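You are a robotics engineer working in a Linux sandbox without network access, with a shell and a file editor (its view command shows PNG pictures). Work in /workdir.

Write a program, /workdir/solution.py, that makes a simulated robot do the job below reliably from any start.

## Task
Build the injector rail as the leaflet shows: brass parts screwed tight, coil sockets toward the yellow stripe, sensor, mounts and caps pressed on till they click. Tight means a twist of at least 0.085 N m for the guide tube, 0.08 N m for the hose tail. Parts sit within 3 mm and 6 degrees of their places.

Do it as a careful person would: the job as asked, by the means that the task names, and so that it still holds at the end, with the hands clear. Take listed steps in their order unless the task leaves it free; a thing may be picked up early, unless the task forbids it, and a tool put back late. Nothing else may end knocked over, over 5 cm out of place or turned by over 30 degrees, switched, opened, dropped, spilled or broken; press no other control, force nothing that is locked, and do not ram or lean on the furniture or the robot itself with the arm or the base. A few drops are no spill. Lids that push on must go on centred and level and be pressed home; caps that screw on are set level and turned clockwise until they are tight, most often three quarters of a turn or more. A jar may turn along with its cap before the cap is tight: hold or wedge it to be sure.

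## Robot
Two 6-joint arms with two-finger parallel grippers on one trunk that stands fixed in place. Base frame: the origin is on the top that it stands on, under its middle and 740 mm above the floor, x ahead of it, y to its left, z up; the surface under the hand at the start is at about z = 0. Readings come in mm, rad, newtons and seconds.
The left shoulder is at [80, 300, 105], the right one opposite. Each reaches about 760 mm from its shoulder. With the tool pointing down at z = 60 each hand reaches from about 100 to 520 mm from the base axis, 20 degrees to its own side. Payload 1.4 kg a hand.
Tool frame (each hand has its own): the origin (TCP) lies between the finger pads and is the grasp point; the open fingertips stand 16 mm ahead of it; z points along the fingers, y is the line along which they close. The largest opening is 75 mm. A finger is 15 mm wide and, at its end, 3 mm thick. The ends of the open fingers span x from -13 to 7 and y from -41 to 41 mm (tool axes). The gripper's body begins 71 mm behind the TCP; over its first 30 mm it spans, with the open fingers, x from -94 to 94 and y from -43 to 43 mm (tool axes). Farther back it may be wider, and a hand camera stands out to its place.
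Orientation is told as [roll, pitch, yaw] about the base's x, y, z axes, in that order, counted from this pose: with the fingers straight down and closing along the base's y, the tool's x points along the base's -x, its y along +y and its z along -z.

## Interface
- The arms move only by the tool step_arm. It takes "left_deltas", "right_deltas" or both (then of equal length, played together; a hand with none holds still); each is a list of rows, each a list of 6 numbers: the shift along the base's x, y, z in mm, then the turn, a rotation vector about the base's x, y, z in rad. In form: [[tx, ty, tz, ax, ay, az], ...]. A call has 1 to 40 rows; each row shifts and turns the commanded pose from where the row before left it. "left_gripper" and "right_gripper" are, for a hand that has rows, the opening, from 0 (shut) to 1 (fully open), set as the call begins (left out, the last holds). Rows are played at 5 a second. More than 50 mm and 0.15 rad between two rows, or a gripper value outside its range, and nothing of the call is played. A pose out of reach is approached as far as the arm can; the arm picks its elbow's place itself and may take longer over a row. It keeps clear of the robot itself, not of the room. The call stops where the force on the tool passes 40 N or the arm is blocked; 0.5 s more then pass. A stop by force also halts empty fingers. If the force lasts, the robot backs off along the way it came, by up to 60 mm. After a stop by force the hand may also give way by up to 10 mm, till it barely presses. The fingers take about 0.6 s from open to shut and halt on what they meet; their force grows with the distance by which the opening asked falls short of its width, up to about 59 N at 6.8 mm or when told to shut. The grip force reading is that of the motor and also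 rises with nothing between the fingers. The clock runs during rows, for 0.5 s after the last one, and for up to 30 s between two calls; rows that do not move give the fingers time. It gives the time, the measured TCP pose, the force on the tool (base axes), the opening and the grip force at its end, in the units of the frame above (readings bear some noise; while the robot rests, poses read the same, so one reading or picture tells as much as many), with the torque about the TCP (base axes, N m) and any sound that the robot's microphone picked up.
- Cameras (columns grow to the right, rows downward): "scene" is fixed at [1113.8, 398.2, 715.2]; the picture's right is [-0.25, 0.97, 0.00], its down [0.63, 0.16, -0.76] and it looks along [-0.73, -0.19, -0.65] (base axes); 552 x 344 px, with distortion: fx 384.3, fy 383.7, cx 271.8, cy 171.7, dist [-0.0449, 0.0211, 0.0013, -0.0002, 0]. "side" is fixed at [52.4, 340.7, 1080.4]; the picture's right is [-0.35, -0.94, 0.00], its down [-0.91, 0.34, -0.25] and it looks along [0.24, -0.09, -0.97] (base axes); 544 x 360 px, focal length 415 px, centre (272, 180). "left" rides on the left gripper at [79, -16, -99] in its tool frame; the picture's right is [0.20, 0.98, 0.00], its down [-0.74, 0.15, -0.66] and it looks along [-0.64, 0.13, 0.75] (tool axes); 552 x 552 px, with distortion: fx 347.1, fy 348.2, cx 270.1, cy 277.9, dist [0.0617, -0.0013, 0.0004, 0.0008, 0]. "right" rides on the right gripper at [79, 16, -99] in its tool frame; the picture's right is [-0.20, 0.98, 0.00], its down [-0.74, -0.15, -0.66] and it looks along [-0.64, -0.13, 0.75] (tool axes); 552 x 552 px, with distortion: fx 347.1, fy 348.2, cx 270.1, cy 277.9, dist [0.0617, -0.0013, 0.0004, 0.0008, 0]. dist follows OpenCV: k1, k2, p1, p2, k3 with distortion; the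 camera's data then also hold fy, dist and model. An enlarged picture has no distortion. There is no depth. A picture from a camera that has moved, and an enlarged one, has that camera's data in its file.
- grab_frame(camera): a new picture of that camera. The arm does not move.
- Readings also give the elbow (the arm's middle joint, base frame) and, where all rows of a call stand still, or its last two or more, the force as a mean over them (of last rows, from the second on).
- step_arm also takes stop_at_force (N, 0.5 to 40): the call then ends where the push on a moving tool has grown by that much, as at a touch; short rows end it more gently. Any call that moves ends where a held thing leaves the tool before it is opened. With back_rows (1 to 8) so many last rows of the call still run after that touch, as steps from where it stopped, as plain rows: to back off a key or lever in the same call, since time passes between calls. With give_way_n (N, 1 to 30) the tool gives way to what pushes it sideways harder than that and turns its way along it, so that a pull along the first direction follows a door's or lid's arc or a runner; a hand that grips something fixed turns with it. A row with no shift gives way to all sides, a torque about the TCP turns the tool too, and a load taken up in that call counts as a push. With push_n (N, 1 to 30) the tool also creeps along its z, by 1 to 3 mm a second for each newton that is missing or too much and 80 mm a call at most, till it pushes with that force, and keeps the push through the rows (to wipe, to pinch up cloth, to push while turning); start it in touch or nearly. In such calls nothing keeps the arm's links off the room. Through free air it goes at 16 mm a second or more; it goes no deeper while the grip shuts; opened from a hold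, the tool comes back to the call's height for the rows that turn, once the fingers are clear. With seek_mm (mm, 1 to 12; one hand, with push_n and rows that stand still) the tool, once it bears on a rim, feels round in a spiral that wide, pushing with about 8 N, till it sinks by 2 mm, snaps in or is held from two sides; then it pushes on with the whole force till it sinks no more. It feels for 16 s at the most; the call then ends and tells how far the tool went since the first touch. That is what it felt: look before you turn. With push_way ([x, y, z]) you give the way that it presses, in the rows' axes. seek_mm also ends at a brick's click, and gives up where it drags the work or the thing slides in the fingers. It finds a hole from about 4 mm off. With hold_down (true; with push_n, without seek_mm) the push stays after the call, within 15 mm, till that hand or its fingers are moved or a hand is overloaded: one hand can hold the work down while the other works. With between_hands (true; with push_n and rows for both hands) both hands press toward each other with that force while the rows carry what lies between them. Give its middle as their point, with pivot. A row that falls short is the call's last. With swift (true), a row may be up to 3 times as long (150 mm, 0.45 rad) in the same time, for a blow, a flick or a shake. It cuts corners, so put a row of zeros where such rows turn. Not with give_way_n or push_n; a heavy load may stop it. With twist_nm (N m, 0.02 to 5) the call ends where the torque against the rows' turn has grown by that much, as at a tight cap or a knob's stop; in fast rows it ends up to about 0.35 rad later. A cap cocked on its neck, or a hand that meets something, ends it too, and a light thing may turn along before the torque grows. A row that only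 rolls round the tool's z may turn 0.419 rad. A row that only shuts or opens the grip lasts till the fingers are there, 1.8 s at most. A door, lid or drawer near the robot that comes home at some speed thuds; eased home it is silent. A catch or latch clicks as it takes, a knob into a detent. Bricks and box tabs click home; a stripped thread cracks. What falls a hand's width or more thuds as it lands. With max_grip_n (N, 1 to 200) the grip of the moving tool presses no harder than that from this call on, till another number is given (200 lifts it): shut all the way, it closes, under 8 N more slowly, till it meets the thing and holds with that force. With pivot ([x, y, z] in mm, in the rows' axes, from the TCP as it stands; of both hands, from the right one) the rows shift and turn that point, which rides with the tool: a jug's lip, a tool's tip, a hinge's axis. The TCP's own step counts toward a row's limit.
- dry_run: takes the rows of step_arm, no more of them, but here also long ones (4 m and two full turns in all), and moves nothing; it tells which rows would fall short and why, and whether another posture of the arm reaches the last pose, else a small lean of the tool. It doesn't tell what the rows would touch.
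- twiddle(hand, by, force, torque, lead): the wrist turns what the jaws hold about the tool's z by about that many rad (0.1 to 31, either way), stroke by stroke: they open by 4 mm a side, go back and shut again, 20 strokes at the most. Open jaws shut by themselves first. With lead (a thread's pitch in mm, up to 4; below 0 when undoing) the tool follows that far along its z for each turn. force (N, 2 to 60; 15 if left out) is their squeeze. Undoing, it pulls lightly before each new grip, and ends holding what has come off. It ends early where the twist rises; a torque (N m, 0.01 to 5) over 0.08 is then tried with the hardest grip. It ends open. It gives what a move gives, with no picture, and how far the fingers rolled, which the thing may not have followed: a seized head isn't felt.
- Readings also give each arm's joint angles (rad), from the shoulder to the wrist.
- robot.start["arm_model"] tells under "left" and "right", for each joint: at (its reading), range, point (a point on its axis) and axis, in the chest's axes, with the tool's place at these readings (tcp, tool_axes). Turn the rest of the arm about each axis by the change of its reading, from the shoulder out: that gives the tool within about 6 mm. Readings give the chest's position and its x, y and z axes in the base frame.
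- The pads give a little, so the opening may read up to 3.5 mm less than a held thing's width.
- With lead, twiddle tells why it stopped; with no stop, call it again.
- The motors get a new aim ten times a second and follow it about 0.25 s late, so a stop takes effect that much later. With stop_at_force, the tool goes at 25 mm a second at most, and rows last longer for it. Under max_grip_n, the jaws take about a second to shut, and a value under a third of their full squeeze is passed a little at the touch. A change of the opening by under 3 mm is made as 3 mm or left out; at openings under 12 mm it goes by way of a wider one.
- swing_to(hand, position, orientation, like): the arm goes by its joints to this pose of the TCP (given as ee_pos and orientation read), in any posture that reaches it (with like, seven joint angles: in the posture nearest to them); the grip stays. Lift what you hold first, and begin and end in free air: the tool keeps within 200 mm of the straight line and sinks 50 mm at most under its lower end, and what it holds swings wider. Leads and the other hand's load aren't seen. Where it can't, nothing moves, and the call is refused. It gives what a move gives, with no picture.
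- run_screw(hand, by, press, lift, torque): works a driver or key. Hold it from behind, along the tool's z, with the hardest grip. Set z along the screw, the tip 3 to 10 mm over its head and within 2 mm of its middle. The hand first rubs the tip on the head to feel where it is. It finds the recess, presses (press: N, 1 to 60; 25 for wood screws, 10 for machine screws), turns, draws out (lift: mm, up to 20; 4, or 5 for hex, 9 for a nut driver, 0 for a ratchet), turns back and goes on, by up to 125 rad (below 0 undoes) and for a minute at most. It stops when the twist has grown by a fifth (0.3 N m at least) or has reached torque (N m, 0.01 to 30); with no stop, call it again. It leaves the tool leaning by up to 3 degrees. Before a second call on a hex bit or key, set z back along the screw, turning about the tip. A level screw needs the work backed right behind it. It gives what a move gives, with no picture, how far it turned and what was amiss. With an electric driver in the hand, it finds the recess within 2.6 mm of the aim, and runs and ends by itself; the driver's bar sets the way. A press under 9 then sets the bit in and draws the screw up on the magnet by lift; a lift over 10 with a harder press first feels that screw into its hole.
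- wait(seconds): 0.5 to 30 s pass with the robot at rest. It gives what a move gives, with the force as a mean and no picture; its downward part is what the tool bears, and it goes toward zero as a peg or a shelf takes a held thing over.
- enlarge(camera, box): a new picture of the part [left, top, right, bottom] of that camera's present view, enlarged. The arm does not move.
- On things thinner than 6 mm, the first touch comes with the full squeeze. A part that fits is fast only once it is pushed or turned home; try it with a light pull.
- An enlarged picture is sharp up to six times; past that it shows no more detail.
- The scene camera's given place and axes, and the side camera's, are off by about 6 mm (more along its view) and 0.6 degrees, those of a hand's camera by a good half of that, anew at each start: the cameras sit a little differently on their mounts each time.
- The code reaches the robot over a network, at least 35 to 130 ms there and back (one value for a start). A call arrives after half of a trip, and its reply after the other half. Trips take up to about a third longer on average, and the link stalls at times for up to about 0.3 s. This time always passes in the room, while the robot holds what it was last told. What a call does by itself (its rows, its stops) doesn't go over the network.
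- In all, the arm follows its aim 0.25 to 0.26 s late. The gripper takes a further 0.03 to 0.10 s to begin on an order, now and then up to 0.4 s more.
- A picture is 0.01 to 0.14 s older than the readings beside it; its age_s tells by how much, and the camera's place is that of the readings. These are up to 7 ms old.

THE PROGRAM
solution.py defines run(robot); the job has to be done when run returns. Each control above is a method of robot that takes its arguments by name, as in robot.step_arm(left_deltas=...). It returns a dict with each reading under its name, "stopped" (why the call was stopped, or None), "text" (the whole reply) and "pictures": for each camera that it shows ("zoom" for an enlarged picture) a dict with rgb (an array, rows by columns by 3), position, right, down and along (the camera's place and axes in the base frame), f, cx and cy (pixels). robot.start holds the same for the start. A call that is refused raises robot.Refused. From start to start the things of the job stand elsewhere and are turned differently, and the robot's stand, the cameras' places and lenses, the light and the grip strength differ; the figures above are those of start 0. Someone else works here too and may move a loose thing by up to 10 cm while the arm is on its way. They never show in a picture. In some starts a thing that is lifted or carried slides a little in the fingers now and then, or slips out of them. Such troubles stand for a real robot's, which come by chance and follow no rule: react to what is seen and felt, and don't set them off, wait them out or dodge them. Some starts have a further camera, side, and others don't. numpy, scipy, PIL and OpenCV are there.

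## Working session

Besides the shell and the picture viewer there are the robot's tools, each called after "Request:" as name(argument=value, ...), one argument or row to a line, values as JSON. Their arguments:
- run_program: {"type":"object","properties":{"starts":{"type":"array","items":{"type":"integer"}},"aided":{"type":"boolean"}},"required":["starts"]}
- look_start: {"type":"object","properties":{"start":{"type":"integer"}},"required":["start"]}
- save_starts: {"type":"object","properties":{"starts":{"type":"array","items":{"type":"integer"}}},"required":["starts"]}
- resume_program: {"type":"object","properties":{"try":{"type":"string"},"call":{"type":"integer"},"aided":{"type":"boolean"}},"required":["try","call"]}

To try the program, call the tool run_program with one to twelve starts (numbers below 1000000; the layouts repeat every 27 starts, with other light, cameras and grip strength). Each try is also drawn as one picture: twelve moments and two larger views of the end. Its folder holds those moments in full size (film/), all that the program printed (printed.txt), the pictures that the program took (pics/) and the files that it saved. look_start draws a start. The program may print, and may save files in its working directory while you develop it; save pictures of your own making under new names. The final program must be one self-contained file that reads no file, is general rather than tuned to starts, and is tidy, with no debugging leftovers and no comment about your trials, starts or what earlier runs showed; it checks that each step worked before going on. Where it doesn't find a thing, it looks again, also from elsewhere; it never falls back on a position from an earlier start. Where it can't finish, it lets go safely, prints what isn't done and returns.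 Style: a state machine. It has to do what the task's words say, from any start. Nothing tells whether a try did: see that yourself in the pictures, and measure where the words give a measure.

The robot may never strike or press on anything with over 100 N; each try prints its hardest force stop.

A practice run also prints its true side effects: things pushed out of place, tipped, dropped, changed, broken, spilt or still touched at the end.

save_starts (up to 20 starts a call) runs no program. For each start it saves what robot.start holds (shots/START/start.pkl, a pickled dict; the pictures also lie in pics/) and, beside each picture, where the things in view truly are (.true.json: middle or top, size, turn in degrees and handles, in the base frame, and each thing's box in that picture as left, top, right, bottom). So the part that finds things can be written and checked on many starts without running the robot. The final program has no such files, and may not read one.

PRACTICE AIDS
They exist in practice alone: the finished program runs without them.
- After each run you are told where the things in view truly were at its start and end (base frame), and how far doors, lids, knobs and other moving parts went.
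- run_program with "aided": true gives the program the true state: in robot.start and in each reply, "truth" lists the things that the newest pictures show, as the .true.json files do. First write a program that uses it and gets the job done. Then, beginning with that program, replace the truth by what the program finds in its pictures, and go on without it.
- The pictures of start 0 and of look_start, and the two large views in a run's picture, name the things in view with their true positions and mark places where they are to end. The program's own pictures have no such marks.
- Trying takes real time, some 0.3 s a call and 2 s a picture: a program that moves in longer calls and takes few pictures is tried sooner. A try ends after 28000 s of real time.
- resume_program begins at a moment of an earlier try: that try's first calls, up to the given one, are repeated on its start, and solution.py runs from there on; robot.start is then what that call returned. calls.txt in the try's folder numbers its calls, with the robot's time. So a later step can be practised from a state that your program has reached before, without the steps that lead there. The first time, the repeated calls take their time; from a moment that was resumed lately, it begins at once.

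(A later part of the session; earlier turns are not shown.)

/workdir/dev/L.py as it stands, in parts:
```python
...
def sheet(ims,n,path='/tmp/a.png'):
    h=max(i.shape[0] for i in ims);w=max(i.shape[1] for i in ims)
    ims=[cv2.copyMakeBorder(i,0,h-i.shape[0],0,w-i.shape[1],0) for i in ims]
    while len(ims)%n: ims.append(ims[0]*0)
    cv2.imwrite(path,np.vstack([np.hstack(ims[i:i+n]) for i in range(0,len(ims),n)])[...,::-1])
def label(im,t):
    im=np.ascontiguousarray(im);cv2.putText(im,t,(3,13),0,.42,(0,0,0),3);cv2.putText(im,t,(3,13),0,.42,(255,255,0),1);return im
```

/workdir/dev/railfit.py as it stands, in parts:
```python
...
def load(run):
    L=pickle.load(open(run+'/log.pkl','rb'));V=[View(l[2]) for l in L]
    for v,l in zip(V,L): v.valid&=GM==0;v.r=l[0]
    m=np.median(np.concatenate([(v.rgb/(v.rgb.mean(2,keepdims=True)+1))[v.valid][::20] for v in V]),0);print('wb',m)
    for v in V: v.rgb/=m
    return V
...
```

```bash
cd /workdir && cat src/d_calib.py src/d_find.py src/e_room.py src/f_arm.py
```

```text
# --------------------------------------------------------------- calibration

CAMERA_NOISE = spread((0.5, 0.5, 0.5), (0.2, 0.2, 0.2))


def stated_mount(reading, hand):
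    picture = reading["pictures"][hand]
    u, _, v = np.linalg.svd(np.array([picture["right"], picture["down"], picture["along"]], float).T)
    return inv(read_pose(reading, hand)) @ pose(u @ v, picture["position"])


def gravity_load(q, hand):
    """How the arm's weight bears on each joint, as lever arms in units of 100 mm."""
    joints, T = skeleton(q, hand)
    weight, out = apply(T, (-44, 0, -100)), np.array([math.cos(q[0]), math.sin(q[0]), 0])
    yaw_axis = rz(q[0]) @ ry(q[1] + q[2] + q[3])[:, 0]
    levers = [(weight - joint) @ out for joint in joints[:3]]
    return np.array([0, *levers, np.cross(weight - joints[3], UP) @ yaw_axis, 0]) / 100


class Calibration:
    """A Kalman filter for each arm's joint errors and camera mount, and for the rail's place."""

    PER_ARM = np.concatenate([np.array([1.0, 1.0, 1.0, 2.0, 2.0, 2.0]) * DEG, [2.5] * 3, [0.4 * DEG] * 3,
                              np.array([0.15, 0.15, 0.3, 0.3]) * DEG])

    def __init__(self, start):
        self.stated = {hand: stated_mount(start, hand) for hand in HANDS}
        self.sigma = np.concatenate([self.PER_ARM, self.PER_ARM, [20, 20, 6 * DEG]])
        self.reset((0, 0, 0))

    def reset(self, rail):
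        self.x, self.P = np.concatenate([np.zeros(len(self.sigma) - 3), rail]), np.diag(self.sigma ** 2)

    def span(self, hand):
        first = HANDS.index(hand) * len(self.PER_ARM)
        return slice(first, first + len(self.PER_ARM))

    def joint_error(self, hand, q, x=None):
        own = (self.x if x is None else x)[self.span(hand)]
        return own[:6] + np.concatenate([[0], own[12:16], [0]]) * gravity_load(q, hand)

    def tool(self, hand, q, x=None):
        return forward(q + self.joint_error(hand, q, x), hand)

    def mount(self, hand, x=None):
        return self.stated[hand] @ small((self.x if x is None else x)[self.span(hand)][6:12])

    def camera(self, view, x=None):
        return self.tool(view.hand, view.q, x) @ self.mount(view.hand, x)

    def rail(self, x=None):
        return flat(*(self.x if x is None else x)[-3:])

    def linearise(self, hand, function):
        """A pose that depends on the state, and its derivative."""
        T, n = function(self.x), len(self.x)
        J = np.zeros((6, n))
        for i in [*range(n)[self.span(hand)], n - 3, n - 2, n - 1]:
            x = self.x.copy()
            x[i] += 1e-5
            J[:, i] = gap(T, function(x)) / 1e-5
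        return T, J

    def expect(self, view, place):
        """Where a view should show the frame place(x), the derivative of that, and its covariance."""
        T, J = self.linearise(view.hand, lambda x: inv(self.camera(view, x)) @ place(x))
        A = adjoint(inv(T))
        return T, J, J @ self.P @ J.T + A @ CAMERA_NOISE @ A.T

    def absorb(self, J, fit):
        step, self.P = absorb(self.P, J, fit)
        self.x = self.x + step


def rail_pattern(draw):
    """What the rail's blue and yellow should look like; draw(x0, x1, half length, z) gives a mask."""
    stripe, plate = draw(-48, -35.5, 85, 12), draw(-49, 49, 149, 10)
    metal = np.maximum(draw(-9, 30, 120, 36), draw(-9, 30, 120, 14))
    blue = np.clip(plate - metal - stripe, 0, 1)
    return blue - 0.5 * (draw(-62, 62, 165, 10) - blue), 3 * stripe - 0.5 * draw(-62, 30, 110, 12)


def rail_colours(view):
    return [np.clip(3 * tint(paint, view.logs) - 1.4, -0.4, 1) * view.valid for paint in ("blue", "yellow")]


def to_level(camera, rays, z):
    """Where rays of a camera meet a level plane; rays that don't point down end far away."""
    rays = rays @ camera[:3, :3].T
    return camera[:3, 3] + rays * (camera[2, 3] - z) / np.maximum(-rays[..., 2:], 0.02)


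def rail_guesses(views, calibration):
    """Places (x, y, yaw) where a yellow stripe of the right size lies on blue, the likeliest first."""
    guesses = []
    rim = [(x, y, 12) for x in (-30, 42) for y in range(-80, 81, 20)] + [(x, y, 12) for x in (-25, 25) for y in (-140, 140)]
    for view in views:
        camera = calibration.camera(view)
        yellow = np.uint8((tint("yellow", view.logs) > 0.6) & view.valid)
        for contour in cv2.findContours(yellow, cv2.RETR_EXTERNAL, cv2.CHAIN_APPROX_NONE)[0]:
            points = to_level(camera, view.rays(contour[:, 0]), 12)
            centre, (length, width), degrees = cv2.minAreaRect(np.float32(points[:, :2]))
            if not (135 < max(length, width) < 205 and min(length, width) < 45):
                continue
            for yaw in (degrees + 90 * (length > width) + np.array([0, 180])) * DEG:
                place = flat(*centre, yaw) @ shift(41.6)
                uv = view.pixels(apply(inv(camera) @ place, rim))
                blue = np.mean(tint("blue", sample(view.logs, uv[None])[0]) * view.sees(uv))
                guesses.append((blue - abs(max(length, width) - 170) / 200, (*place[:2, 3], wrap(yaw))))
    return [place for score, place in sorted(guesses, reverse=True) if score > 0.1]


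def align_rail(view, T, reach):
    """Turns the camera so that the rail's colours, expected at T, match the picture's."""
    size, pad = (view.size[0] // 4, view.size[1] // 4), math.ceil(reach / 4)
    images = [cv2.resize(np.float32(c), size, interpolation=cv2.INTER_AREA) for c in rail_colours(view)]
    best = (-np.inf, T)
    for roll in np.arange(-3, 4) * min(2.2 * DEG, reach / view.f / 4):
        rolled = pose(rz(roll)) @ T

        def draw(x0, x1, length, z):
            mask = np.zeros((size[1] + 2 * pad, size[0] + 2 * pad), np.float32)
            points = apply(rolled, [(x, y, z) for x in (x0, x1) for y in np.linspace(-length, length, 12)])
            points = points[points[:, 2] > 20]
            if len(points) > 2:
                uv = (view.pixels(points) - 1.5) / 4 + pad
                cv2.fillConvexPoly(mask, cv2.convexHull(np.int32(uv * 8)), 1, shift=3)
            return mask
        score = sum(cv2.matchTemplate(p, image, cv2.TM_CCORR) for p, image in zip(rail_pattern(draw), images))
        _, top, _, (u, v) = cv2.minMaxLoc(score)
        if top > best[0]:
            best = (top, pose(turn(np.array([v - pad, pad - u, 0]) * 4 / view.f)) @ rolled)
    return best[1]


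def pixel_doubt(view, T, covariance, points):
    """The largest standard deviation, in pixels, of some points of a model at T."""
    place = apply(T, points)
    shown = (place[:, 2] > 25) & view.sees(view.pixels(place))
    doubt = 0.0
    for p, there in zip(np.array(points, float)[shown], place[shown]):
        J = T[:3, :3] @ np.column_stack([np.eye(3), np.cross(np.eye(3), p).T])
        J = (J[:2] - np.outer(there[:2] / there[2], J[2])) * view.f / there[2]
        doubt = max(doubt, math.sqrt(np.linalg.eigvalsh(J @ covariance @ J.T)[-1]))
    return doubt


RAIL_MARKS = [(x, y, 20) for x in (-42, 10, 45) for y in (-140, -70, 0, 70, 140)]


def sight_rail(view, calibration, mounted=()):
    """Fits the rail in a view and learns from it. mounted lists (model, pose in the camera)."""
    T, J, S = calibration.expect(view, calibration.rail)
    doubt, scale = pixel_doubt(view, T, S, RAIL_MARKS), view.f / max(norm(T[:3, 3]), 120)
    rough = doubt > 3.5 * scale
    if rail_marks_shown(view, calibration) < (8 if rough else 3):
        return None
    first = align_rail(view, T, min(3 * doubt, 70)) if rough else T
    fit = Fit(view, RAIL, T, S, 10 * scale if rough else 2.5 * doubt + 2, mounted, first)
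    if fit.support < 0.45 or fit.surprise > 6 or fit.length < 60:
        return None
    calibration.absorb(J, fit)
    return fit


def rail_marks_shown(view, calibration):
    place = apply(inv(calibration.camera(view)) @ calibration.rail(), RAIL_MARKS)
    return int((view.sees(view.pixels(place)) & (place[:, 2] > 25)).sum())


def find_rail(views, calibration):
    """Finds the rail in the views and calibrates on it."""
    for guess in rail_guesses(views, calibration)[:8]:
        calibration.reset(guess)
        ordered = sorted(views, key=lambda view: -rail_marks_shown(view, calibration))
        fits = [sight_rail(view, calibration) for view in ordered]
        if sum(fit is not None and fit.support > 0.6 for fit in fits) >= 3:
            return True
    calibration.reset((0, 0, 0))
    return False


# ------------------------------------------------------------- finding parts

class Plan:
    """A map of the table around a point, drawn from views: where each paint shows, and small sharp shapes."""

    PAINTS = ("brass", "blue", "green", "orange", "black")

    def __init__(self, views, centre, half, cell=2.0):
        self.cell, self.corner = cell, np.array(centre[:2]) - half
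        size = (round(2 * half / cell),) * 2
        sums, self.seen = np.zeros((len(self.PAINTS) + 1, *size), np.float32), np.zeros(size, np.float32)
        for view in views:
            to_camera = inv(view.camera) @ shift(*self.corner, 11)
            lens = np.array([[view.f, 0, view.centre[0]], [0, view.f, view.centre[1]], [0, 0, 1]])
            H = lens @ (to_camera[:3, [0, 1, 3]] * [cell, cell, 1])

            def laid_flat(image):
                return cv2.warpPerspective(np.float32(image), H, size, flags=cv2.INTER_LINEAR | cv2.WARP_INVERSE_MAP)
            uv = np.stack(np.meshgrid(*(np.linspace(0, n - 1, 24) for n in view.size)), -1)
            steep = cv2.resize(np.maximum(-(view.rays(uv) @ view.camera[2, :3]), 0), view.size)
            ahead = np.add.outer(H[2, 1] * np.arange(size[1]), H[2, 0] * np.arange(size[0])) + H[2, 2] > 0
            weight = laid_flat(np.where(view.open & (steep > 0.4), steep ** 4, 0)) * ahead
            blur = max(0.4, 0.4 * cell * view.f / view.camera[2, 3])
            logs = laid_flat(cv2.GaussianBlur(view.logs, (0, 0), blur))
            logs -= cv2.resize(cv2.medianBlur(np.uint8(np.clip(logs[::4, ::4].mean(2) * 80 + 160, 0, 255)), 13)
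                               / 80 - 2, size)[..., None].astype(np.float32)
            dx, dy = (cv2.Sobel(logs @ CONTRAST, -1, *d) / 8 for d in ((1, 0), (0, 1)))
            inner = cv2.erode(np.uint8(weight > 0), np.ones((5, 5)))
            xx, xy, yy = (cv2.GaussianBlur(p.sum(2) * inner, (0, 0), 5 / cell) for p in (dx * dx, dx * dy, dy * dy))
            sharp = np.sqrt(np.maximum((xx + yy) / 2 - np.hypot((xx - yy) / 2, xy), 0))
            sums += np.array([tint(paint, logs) for paint in self.PAINTS] + [sharp]) * weight
            self.seen += weight
        self.maps = dict(zip((*self.PAINTS, "steel"), sums / (self.seen + 0.01)))

    def peaks(self, paint, floor):
        """Places (x, y) where a paint is thickest, best first."""
        image = self.maps[paint]
        if paint != "steel":
            image = cv2.GaussianBlur(image, (0, 0), (8 if paint in ("brass", "orange") else 5) / self.cell)
        top = cv2.dilate(image, np.ones((2 * round(9 / self.cell) + 1,) * 2))
        rows, columns = np.nonzero((image >= top) & (image > floor))
        order = np.argsort(-image[rows, columns])
        return [(self.corner + self.cell * np.array([columns[i], rows[i]]), image[rows[i], columns[i]]) for i in order]


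# ----------------------------------------------------------------- obstacles

def block(T, x, y, z, radius=0.0):
    """An obstacle: a box in the frame T, grown sideways by a radius."""
    low, high = np.array([x, y, z], float).T
    return inv(T @ pose(p=(low + high) / 2)), (high - low) / 2, radius


def pillar(x, y, radius, top, bottom=0.0):
    return block(np.eye(4), (x, x), (y, y), (bottom, top), radius)


def distances(blocks, points):
    """Each point's distance from the nearest of some obstacles."""
    if not blocks:
        return np.full(len(points), np.inf)
    T, half, radius = (np.array(column) for column in zip(*blocks))
    d = np.abs(points @ T[:, :3, :3].transpose(0, 2, 1) + T[:, None, :3, 3]) - half[:, None]
    side = (np.hypot(np.maximum(d[..., 0], 0), np.maximum(d[..., 1], 0))
            + np.minimum(np.maximum(d[..., 0], d[..., 1]), 0) - radius[:, None])
    outside = np.hypot(np.maximum(side, 0), np.maximum(d[..., 2], 0))
    return (outside + np.minimum(np.maximum(side, d[..., 2]), 0)).min(0)


def finger_balls():
    sections = [(16, -4.8, 2.5, 2), (9, -11, 3.4, 3), (2, -17.5, 4.3, 3), (-5, -24, 5.1, 4), (-12, -30, 6, 4),
                (-22, -39, 10, 4), (-32, -48, 14, 4), (-43, -66, 18, 5), (-49, -88, 21, 6), (-64, -93, 22, 6)]
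    return np.array([(x, y, z, 0) for z, back, thick, n in sections
                     for x in np.linspace(back, 4.8, n) for y in (0, thick)])


FINGER_BALLS = finger_balls()
PALM_BALLS = np.array([(x, y, -68, 12) for x in np.linspace(-82, -6, 4) for y in np.linspace(-37, 37, 4)]
                      + [(-44, 0, z, 32) for z in (-100, -135, -166)] + [(-80, 0, -92, 18)]
                      + [(x, 0, -102, 8) for x in (0, 20, 40, 60)])


def tool_balls(hand, width):
    """Balls (x, y, z, radius) that stand for the hand, in the tool frame."""
    finger = FINGER_BALLS + [0, width / 2, 0, 0]
    return np.concatenate([finger, finger * [1, -1, 1, 1], PALM_BALLS, [(81, -16 * SIDE[hand], -101, 19)]])


def link_balls(q, hand):
    """Balls that stand for the arm between the shoulder and the hand."""
    shoulder, elbow, pitch, yaw = (np.array(p) for p in skeleton(q, hand)[0])
    motor = yaw - 55 * rz(q[0]) @ ry(q[1] + q[2] + q[3])[:, 0]
    centres = [*np.linspace(shoulder, elbow, 6)[1:], *np.linspace(elbow, pitch, 6)[1:], motor]
    return np.column_stack([centres, [40] * 5 + [45] * 4 + [40, 36]])


def bounds(points):
    return list(zip(points.min(0), points.max(0)))


FIXED_BLOCKS = [pillar(0, 0, 30, 1200), pillar(0, 0, 55, 45)] + [pillar(*arm_base(h)[:2], 48, 140) for h in HANDS]


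class Space:
    """What one arm, with a given opening and load, has to keep clear of."""

    def __init__(self, hand, blocks, width, load=()):
        self.hand, self.blocks = hand, blocks
        self.balls = np.concatenate([tool_balls(hand, width), np.reshape(load, (-1, 4))])
        self.centres = np.array([inv(T)[:3, 3] for T, _, _ in blocks])
        self.radii = np.array([norm(half) + radius for _, half, radius in blocks])

    def near(self, point, reach):
        return [self.blocks[i] for i in np.flatnonzero(np.linalg.norm(self.centres - point, axis=1) < self.radii + reach)]

    def room(self, q, tips_on_table=False):
        """The least clearance in this posture, up to 40 mm."""
        T, links = forward(q, self.hand), link_balls(q, self.hand)
        points, radii = apply(T, self.balls[:, :3]), self.balls[:, 3]
        above = points[:, 2] - radii
        if tips_on_table:
            above = above[self.balls[:, 2] < -20]
        coarse = radii > 0
        own = np.linalg.norm(points[coarse, None] - links[:5, :3], axis=2) - radii[coarse, None] - links[:5, 3]
        hand = distances(self.near(apply(T, (-15, 0, -70)), 175), points) - radii
        arm = distances(self.near(links[7, :3], 260), links[3:, :3]) - links[3:, 3]
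        return min(40.0, above.min(), hand.min(), arm.min(), own.min() + 10)

    def route_is_clear(self, route, margin):
        """Whether a route keeps the margin; near its ends it needs no more than they have."""
        ends = [(forward(q, self.hand), self.room(q) - 1.5) for q in (route[0], route[-1])]
        for a, b in zip(route, route[1:]):
            n = math.ceil(np.abs((b - a) * [500, 500, 450, 260, 190, 110]).sum() / 14) + 1
            for share in sorted(np.linspace(0, 1, n + 1), key=lambda s: abs(s - 0.5)):
                q = a + (b - a) * share
                tcp = forward(q, self.hand)[:3, 3]
                if self.room(q) < min(margin, *(room + 0.25 * norm(tcp - T[:3, 3]) for T, room in ends)):
                    return False
        return True

    def raised(self, q, height):
        """A posture like q with the hand that much higher, tilted outward where the wrist needs it."""
        T = forward(q, self.hand)
        for tilt in np.arange(0, 50, 7) * DEG:
            for back in (0, 0.6):
                R = rz(q[0]) @ ry(-tilt) @ rz(-q[0]) @ T[:3, :3]
                up = inverse(pose(R, T[:3, 3] + rz(q[0]) @ [-back * height, 0, height]), self.hand)
                if joint_room(up) > 0.04:
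                    return up
        return q

    def route(self, start, goal, margin=16.0):
        """Postures that lead from start to goal, as low as the things between them allow."""
        def vias():
            yield []
            low = [forward(q, self.hand)[2, 3] for q in (start, goal)]
            for level in (65, 90, 115, 140, 170, 210):
                ends = [self.raised(q, max(0.0, level - z)) for q, z in zip((start, goal), low)]
                yield ends
                yield [ends[0], self.raised((ends[0] + ends[1]) / 2, 45), ends[1]]
            ends = [self.raised(q, max(0.0, 130 - z)) for q, z in zip((start, goal), low)]
            for high in ((-0.3, 1.65, 1.45), (-0.6, 1.8, 1.45)):
                folded = [np.array([q[0], *high, 0, q[5]]) for q in (start, goal)]
                yield [ends[0], *folded, ends[1]]
                yield folded
        for via in vias():
            if self.route_is_clear([start, *via, goal], margin):
                return [start, *via, goal]
        return self.route(start, goal, margin / 2) if margin > 6 else None


# ---------------------------------------------------------------------- arms

FULL_WIDTH = 75.0
STILL = [0.0] * 6


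class Trouble(Exception):
    """A step did not work out."""


class Arm:
    """Moves one arm. Poses and postures are true ones, as far as the calibration knows them."""

    def __init__(self, robot, hand, calibration):
        self.robot, self.hand, self.calibration = robot, hand, calibration
        self.reading = robot.start
        self.command = read_pose(self.reading, hand)
        self.table = None

    @property
    def read_q(self):
        q = inverse(read_pose(self.reading, self.hand), self.hand)
        if joint_room(q) > -0.1:
            return q
        j, s = self.reading[self.hand + "_joint angles"], SIDE[self.hand]
        return np.array([-s * j[0], j[1], j[3], j[4], s * (j[5] - math.pi / 2), s * j[6]])

    @property
    def q(self):
        return self.read_q + self.calibration.joint_error(self.hand, self.read_q)

    @property
    def pose(self):
        return forward(self.q, self.hand)

    @property
    def width(self):
        return self.reading[self.hand + "_gripper_width"]

    def to_read(self, q):
        return q - self.calibration.joint_error(self.hand, q)

    def room_at(self, q):
        return -1.0 if q is None else min(joint_room(self.to_read(q)), joint_room(q) + 0.03)

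    def solve(self, T, margin=0.05):
        q = inverse(T, self.hand)
        return q if self.room_at(q) > margin else None

    def aim(self, q):
        return forward(np.clip(self.to_read(q), JOINT_LOW + 0.012, JOINT_HIGH - 0.012), self.hand)

    def note(self, reading, freely=False, trust=0.25):
        """Takes in a reply. After a free move the command is still known, else it is the measured pose."""
        self.reading = reading
        measured = read_pose(reading, self.hand)
        freely = freely and not reading.get("stopped") and "out of reach" not in reading["text"]
        self.command = self.command @ small(trust * gap(self.command, measured)) if freely else measured
        return reading

    def send(self, rows, width=None, **options):
        if width is not None:
            options[self.hand + "_gripper"] = float(np.clip(width / FULL_WIDTH, 0, 1))
        return self.robot.step_arm(**{self.hand + "_deltas": [[float(x) for x in row] for row in rows]}, **options)

    def play(self, aims, width=None, trust=0.25, **options):
        """Plays poses, given as the readings would have them."""
        for first in range(0, len(aims), 40):
            rows = []
            for T in aims[first:first + 40]:
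                rows.append([*(T[:3, 3] - self.command[:3, 3]), *turn_vector(T[:3, :3] @ self.command[:3, :3].T)])
                self.command = T
            if self.note(self.send(rows, width, **options), "push_n" not in options, trust).get("stopped"):
                break
        return self.reading

    def follow(self, route, width=None, speed=1.0):
        """Goes through some postures, gently at the start and at the end."""
        route = [self.q, *route[1:]]
        dense = [a + (b - a) * s for a, b in zip(route, route[1:]) for s in np.linspace(0, 1, 30)]
        aims = [self.aim(q) for q in dense]
        steps = [gap(A, B) for A, B in zip(aims, aims[1:])]
        rows = np.cumsum([0] + [max(norm(d[:3]) / 36, norm(d[3:]) / 0.115) / speed + 1e-6 for d in steps])
        n = math.ceil(rows[-1]) + 1
        pace = np.cumsum([min(1.0, (i + 1) / 2, (n - i) / 2) for i in range(n)])
        at = pace / pace[-1] * rows[-1]
        postures = np.column_stack([np.interp(at, rows, column) for column in np.transpose(dense)])
        aims = [self.aim(q) for q in postures]
        return self.play(aims + aims[-1:], width)

    def line(self, T, step):
        q = inverse(T, self.hand)
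        if q is None:
            raise Trouble("a pose is out of reach")
        d = gap(self.command, self.aim(q))
        n = max(1, math.ceil(max(norm(d[:3]) / step, norm(d[3:]) / (0.008 * step))))
        return [self.command @ small(d * (i + 1) / n) for i in range(n)]

    def slide(self, T, step=12.0, width=None, **options):
        return self.play(self.line(T, step), width, **options)

    def settle(self, T, tolerance, point=(0, 0, 12), tries=6):
        """Corrects until a point of the tool is that near to its place; along the tool twice that will do."""
        for attempt in range(tries + 1):
            miss = (apply(self.pose, point) - apply(T, point)) @ T[:3, :3]
            if norm(miss * [1, 1, 0.5]) < tolerance * (1 + 0.08 * attempt) or attempt == tries:
                return norm(miss)
            self.command = self.command @ small(0.3 * gap(self.command, read_pose(self.reading, self.hand)))
            self.slide(T, 6)

    def grip(self, width, rows=2, **options):
        return self.play([self.command] * rows, width, 0.0, **options)

    def picture(self, box=None):
        if box is None:
            return self.robot.grab_frame(camera=self.hand)["pictures"][self.hand]
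        return self.robot.enlarge(camera=self.hand, box=box)["pictures"]["zoom"]
```

```bash
cd /workdir && cat dev/L.py dev/exp_cal2.py; cat dev/err3.py
```

```text
import glob,pickle,time,sys,json
for _f in sorted(glob.glob('/workdir/src/[a-x]_*.py')): exec(compile(open(_f).read(),_f,'exec'))
np.set_printoptions(precision=2,suppress=True,linewidth=170)
def start_of(s): return pickle.load(open(f'/workdir/shots/{s}/start.pkl','rb'))
def load_survey(s,run=None):
    L=pickle.load(open(glob.glob(f'/workdir/runs/{run or "*"}_start{s}/log.pkl')[0],'rb'))
    if len(L[0])==3: L=[('left',l[0],None,l[2]) for l in L]
    cal=Calibration(start_of(s));tc={h:table_colour([l[3] for l in L if l[0]==h]) for h in set(l[0] for l in L)};V=[]
    for h,r,_,p in L:
        v=View(p,h,inverse(read_pose(r,h),h),r[h+'_gripper_width'],tc[h]);v.hide_hand(cal.mount(h),6);v.r=r;V.append(v)
    return V,cal
def drawfit(v,fit,k=1,im=None):
    if im is None: im=cv2.resize(np.clip(v.rgb*(.6+.4*v.valid[...,None]),0,255),None,fx=k,fy=k,interpolation=cv2.INTER_CUBIC).clip(0,255).astype('u1')
    if fit is not None and hasattr(fit,'outline'):
        for u,e,st in zip(v.pixels(apply(fit.pose,fit.outline.points)),fit.miss,fit.strength):
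            cv2.circle(im,tuple(np.int32((u+.5)*k)),1 if k>1 else 0,(0,255,0) if abs(e)<1 and st>.3 else (255,0,0) if st>.3 else (255,0,255),-1)
    return im
def sheet(ims,n,path='/tmp/a.png'):
    h=max(i.shape[0] for i in ims);w=max(i.shape[1] for i in ims)
    ims=[cv2.copyMakeBorder(i,0,h-i.shape[0],0,w-i.shape[1],0) for i in ims]
    while len(ims)%n: ims.append(ims[0]*0)
    cv2.imwrite(path,np.vstack([np.hstack(ims[i:i+n]) for i in range(0,len(ims),n)])[...,::-1])
def label(im,t):
    im=np.ascontiguousarray(im);cv2.putText(im,t,(3,13),0,.42,(0,0,0),3);cv2.putText(im,t,(3,13),0,.42,(255,255,0),1);return im
import pickle
def run(robot):
    rng=np.random.default_rng(1); cal=Calibration(robot.start); A={h:Arm(robot,h,cal) for h in HANDS}; log=[]; zl=[]
    def look(a,box=None):
        p=a.picture(box); log.append((a.hand,{k:v for k,v in a.reading.items() if k!='pictures'},None,p)); return a.hand,a.read_q,a.width,p
    def view(x):
        h,q,w,p=x; v=View(p,h,q,w,A[h].table); v.hide_hand(cal.mount(h),5); return v
    def go(a,q,w=0): a.follow([a.q,np.array(q,float)],w)
    for h,a in A.items(): go(a,[a.q[0],-.1,1.45,1.45,0,0])
    raw=[]
    for h,fan in (('right',(-.2,-.6,-1.)),('left',(-1.,-.6,-.2,.2,.6,1.,1.4))):
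        a=A[h]; s=SIDE[h]
        for x in fan: go(a,[s*x,-.1,1.45,1.45,-.45*s,1.57*s]); raw.append(look(a))
        a.table=table_colour([x[3] for x in raw if x[0]==h]); go(a,[.5*s,-.6,1.9,1.45,0,0])
    V=[view(x) for x in raw]; print(find_rail(V,cal),cal.x[-3:])
    def blocks(a):
        o=A['left' if a.hand=='right' else 'right']; B=np.concatenate([link_balls(o.q,o.hand),[(*apply(o.pose,(-30,0,-60)),110)]])
        return FIXED_BLOCKS+[block(cal.rail(),(-50,50),(-150,150),(0,55)),block(cal.rail(),(190,500),(-400,400),(0,300)),block(np.eye(4),(-200,900),(-900,1000),(0,35))]+[pillar(x,y,r,z+r,z-r) for x,y,z,r in B]
    def pose_for(a,p,dist,tilt,lean,roll,ray=(0,-.35,1)):
        d=p-arm_base(a.hand); R=rz(math.atan2(d[1],d[0]))@ry(-tilt)@rx(lean)@rz(roll)@DOWN; X=cal.mount(a.hand)
        u=R@X[:3,:3]@ray; u/=norm(u); q=a.solve(pose(R,p-u*dist-R@X[:3,3]))
        return q,-u[2]
    def travel(a,q):
        r=Space(a.hand,blocks(a),0).route(a.q,q)
        if r: a.follow(r,0)
        return r
    for h in ('right','left'):
        a=A[h]; sp=Space(h,blocks(a),0); C=[]
        for _ in range(3000):
            q,st=pose_for(a,apply(cal.rail(),(0,rng.uniform(-90,90),20)),rng.uniform(170,380),rng.uniform(-.4,1.),rng.uniform(-.8,.8),rng.uniform(-2,2))
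            if q is not None and st>.55 and sp.room(q)>20: C.append(q)
            if len(C)>200: break
        C=np.array(C); pick=[0]
        for _ in range(19): pick.append(int(np.argmax(np.min([np.linalg.norm((C-C[i])*[1,1,1,1,1,.5],axis=1) for i in pick],0))))
        todo=[C[i] for i in pick]; out=[]
        while todo:
            q=todo.pop(int(np.argmin([norm(x-a.q) for x in todo])))
            if travel(a,q):
                v=view(look(a)); V.append(v); f=sight_rail(v,cal); out.append('%d/%.1f'%(f.support*100,f.surprise) if f else '-')
        print(h,len(C),*out)
        if h=='right': travel(a,np.array([-.5,-.6,1.9,1.45,0,0]))
    pickle.dump(log,open('log.pkl','wb')); log=[]
    for v in V: v.camera=cal.camera(v); v.open=v.valid&~v.cover(RAIL.corners,inv(v.camera)@cal.rail(),3)
    plan=Plan(V,cal.rail()[:3,3],480); a=A['left']; T=[]
    for paint,n in (('brass',5),('blue',1),('green',1),('orange',1),('black',2)):
        T+=[np.array([*p,10]) for p,s in plan.peaks(paint,.15) if 170<norm(p-[60,300])<480 and apply(inv(cal.rail()),[*p,0])[0]<180][:n]
    T+=[np.array(t['centre']) for t in TRUTH if t['name']=='plunger' and 170<norm(np.array(t['centre'][:2])-[60,300])<480][:2]
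    T+=[apply(cal.rail(),p) for p in ((10,21,45),(10,104,45),(10,-104,45),(-30,104,28))]
    for p in T:
        for want in (1,.6):
            sp=Space('left',blocks(a),0); C=[pose_for(a,p,190,rng.uniform(-.4,.8),rng.uniform(-.8,.8),rng.uniform(-2,2)) for _ in range(400)]
            C=sorted([c for c in C if c[0] is not None and sp.room(c[0])>18],key=lambda c:abs(c[1]-want)+.03*norm(c[0]-a.q))
            if C and travel(a,C[0][0]):
                v=view(look(a)); u=v.pixels(apply(inv(cal.camera(v)),p)); look(a,[int(u[0]-69),int(u[1]-69),int(u[0]+69),int(u[1]+69)])
    pickle.dump((log,cal.x,cal.P),open('zoom.pkl','wb'))
exec(open('/workdir/dev/L.py').read())
from scipy.optimize import least_squares
D=pickle.load(open('dev/err2.pkl','rb'))
def roll_load(q,h):
    T=forward(q,h);return T[2,1]
G=dict(off=6,mount=6,flex=6,sign=6,gain=6,base=3,tilt=2,sin=12)
SG=dict(off=3,mount=3,flex=1,sign=1,gain=2,base=10,tilt=1,sin=2)
def solve(k,h,use,show=True):
    st,x0,data=D[k];data=[d for d in data if d[0]==h];idx={};n=3
    for g in use: idx[g]=slice(n,n+G[g]);n+=G[g]
    sig=np.concatenate([[100,100,.001 if 0 else 30]]+[[SG[g]]*G[g] for g in use]).astype(float);sig[3]=.01;sig[12:15]=.5
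    load=[np.r_[gravity_load(d[1],h)[:5],roll_load(d[1],h)] for d in data];W=[]
    for d in data:
        A=adjoint(inv(d[2]));W.append(np.linalg.inv(np.linalg.cholesky(np.linalg.inv(d[3]+1e-6*np.eye(6))+A@spread(np.ones(3)*.4,np.ones(3)*.15)@A.T)))
    qm=np.mean([d[1] for d in data],0)
    def f(x,full=False):
        g=lambda n:x[idx[n]] if n in idx else np.zeros(G[n]);r=[]
        X=st[h]@small(g('mount')*[1,1,1,DEG,DEG,DEG]);R=flat(x0[-3]+x[0],x0[-2]+x[1],x0[-1]+x[2]*DEG)
        B=shift(*arm_base(h)[:2])@small(np.r_[g('base'),g('tilt')*DEG,0])@shift(*-arm_base(h)[:2])
        for d,l,w in zip(data,load,W):
            q=d[1];e=g('off')+g('flex')*l+g('sign')*np.tanh(l*8)+g('gain')*(q-qm)+g('sin')[:6]*np.sin(2*q)+g('sin')[6:]*np.cos(2*q)
            e=gap(inv(B@forward(q+e*DEG,h)@X)@R,d[2]);r.append(w@e)
        return np.array(r) if full else np.r_[np.ravel(r),x/sig]
    o=least_squares(f,np.zeros(n),loss='soft_l1',f_scale=2);r=f(o.x,True)
    print(k,h[0],len(data),'rms %.2f'%np.sqrt((r**2).mean()),*[g+str(o.x[idx[g]]) for g in use[2 if len(use)>2 else 0:]] if show else '', 'rail',(x0[-3:]*[1,1,1/DEG]+o.x[:3]) if len(use)==2 else '')
if __name__=='__main__':
  for use in ([],['flex'],['sign'],['gain'],['base','tilt']):
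    for k in D:
        for h in HANDS[:2 if k[0]=='011' else 1]: solve(k,h,['off','mount']+use)
```

View /workdir/start0/pics/000_scene.png

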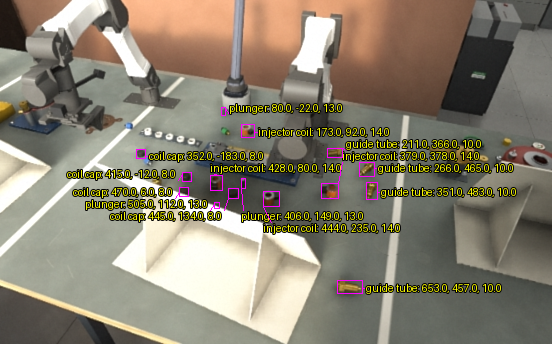

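```bash
cd /workdir && cat > /tmp/z.py <<'E'
exec(open('/workdir/dev/L.py').read())
for s in (0,8,11):
    log,x,P=pickle.load(open(f'runs/011_start{s}/zoom.pkl','rb'))
    Z=[l[3] for l in log[1::2]]
    print(s,len(Z),Z[0]['rgb'].shape,Z[0]['f'])
    ims=[label(cv2.resize(z['rgb'],(276,276),interpolation=cv2.INTER_AREA),str(i)) for i,z in enumerate(Z)]
    sheet(ims,7,f'/tmp/z{s}.png')
E
python /tmp/z.py
```

```text
0 28 (552, 552, 3) 1393.6
8 30 (552, 552, 3) 1393.6
11 31 (552, 552, 3) 1392.8
```

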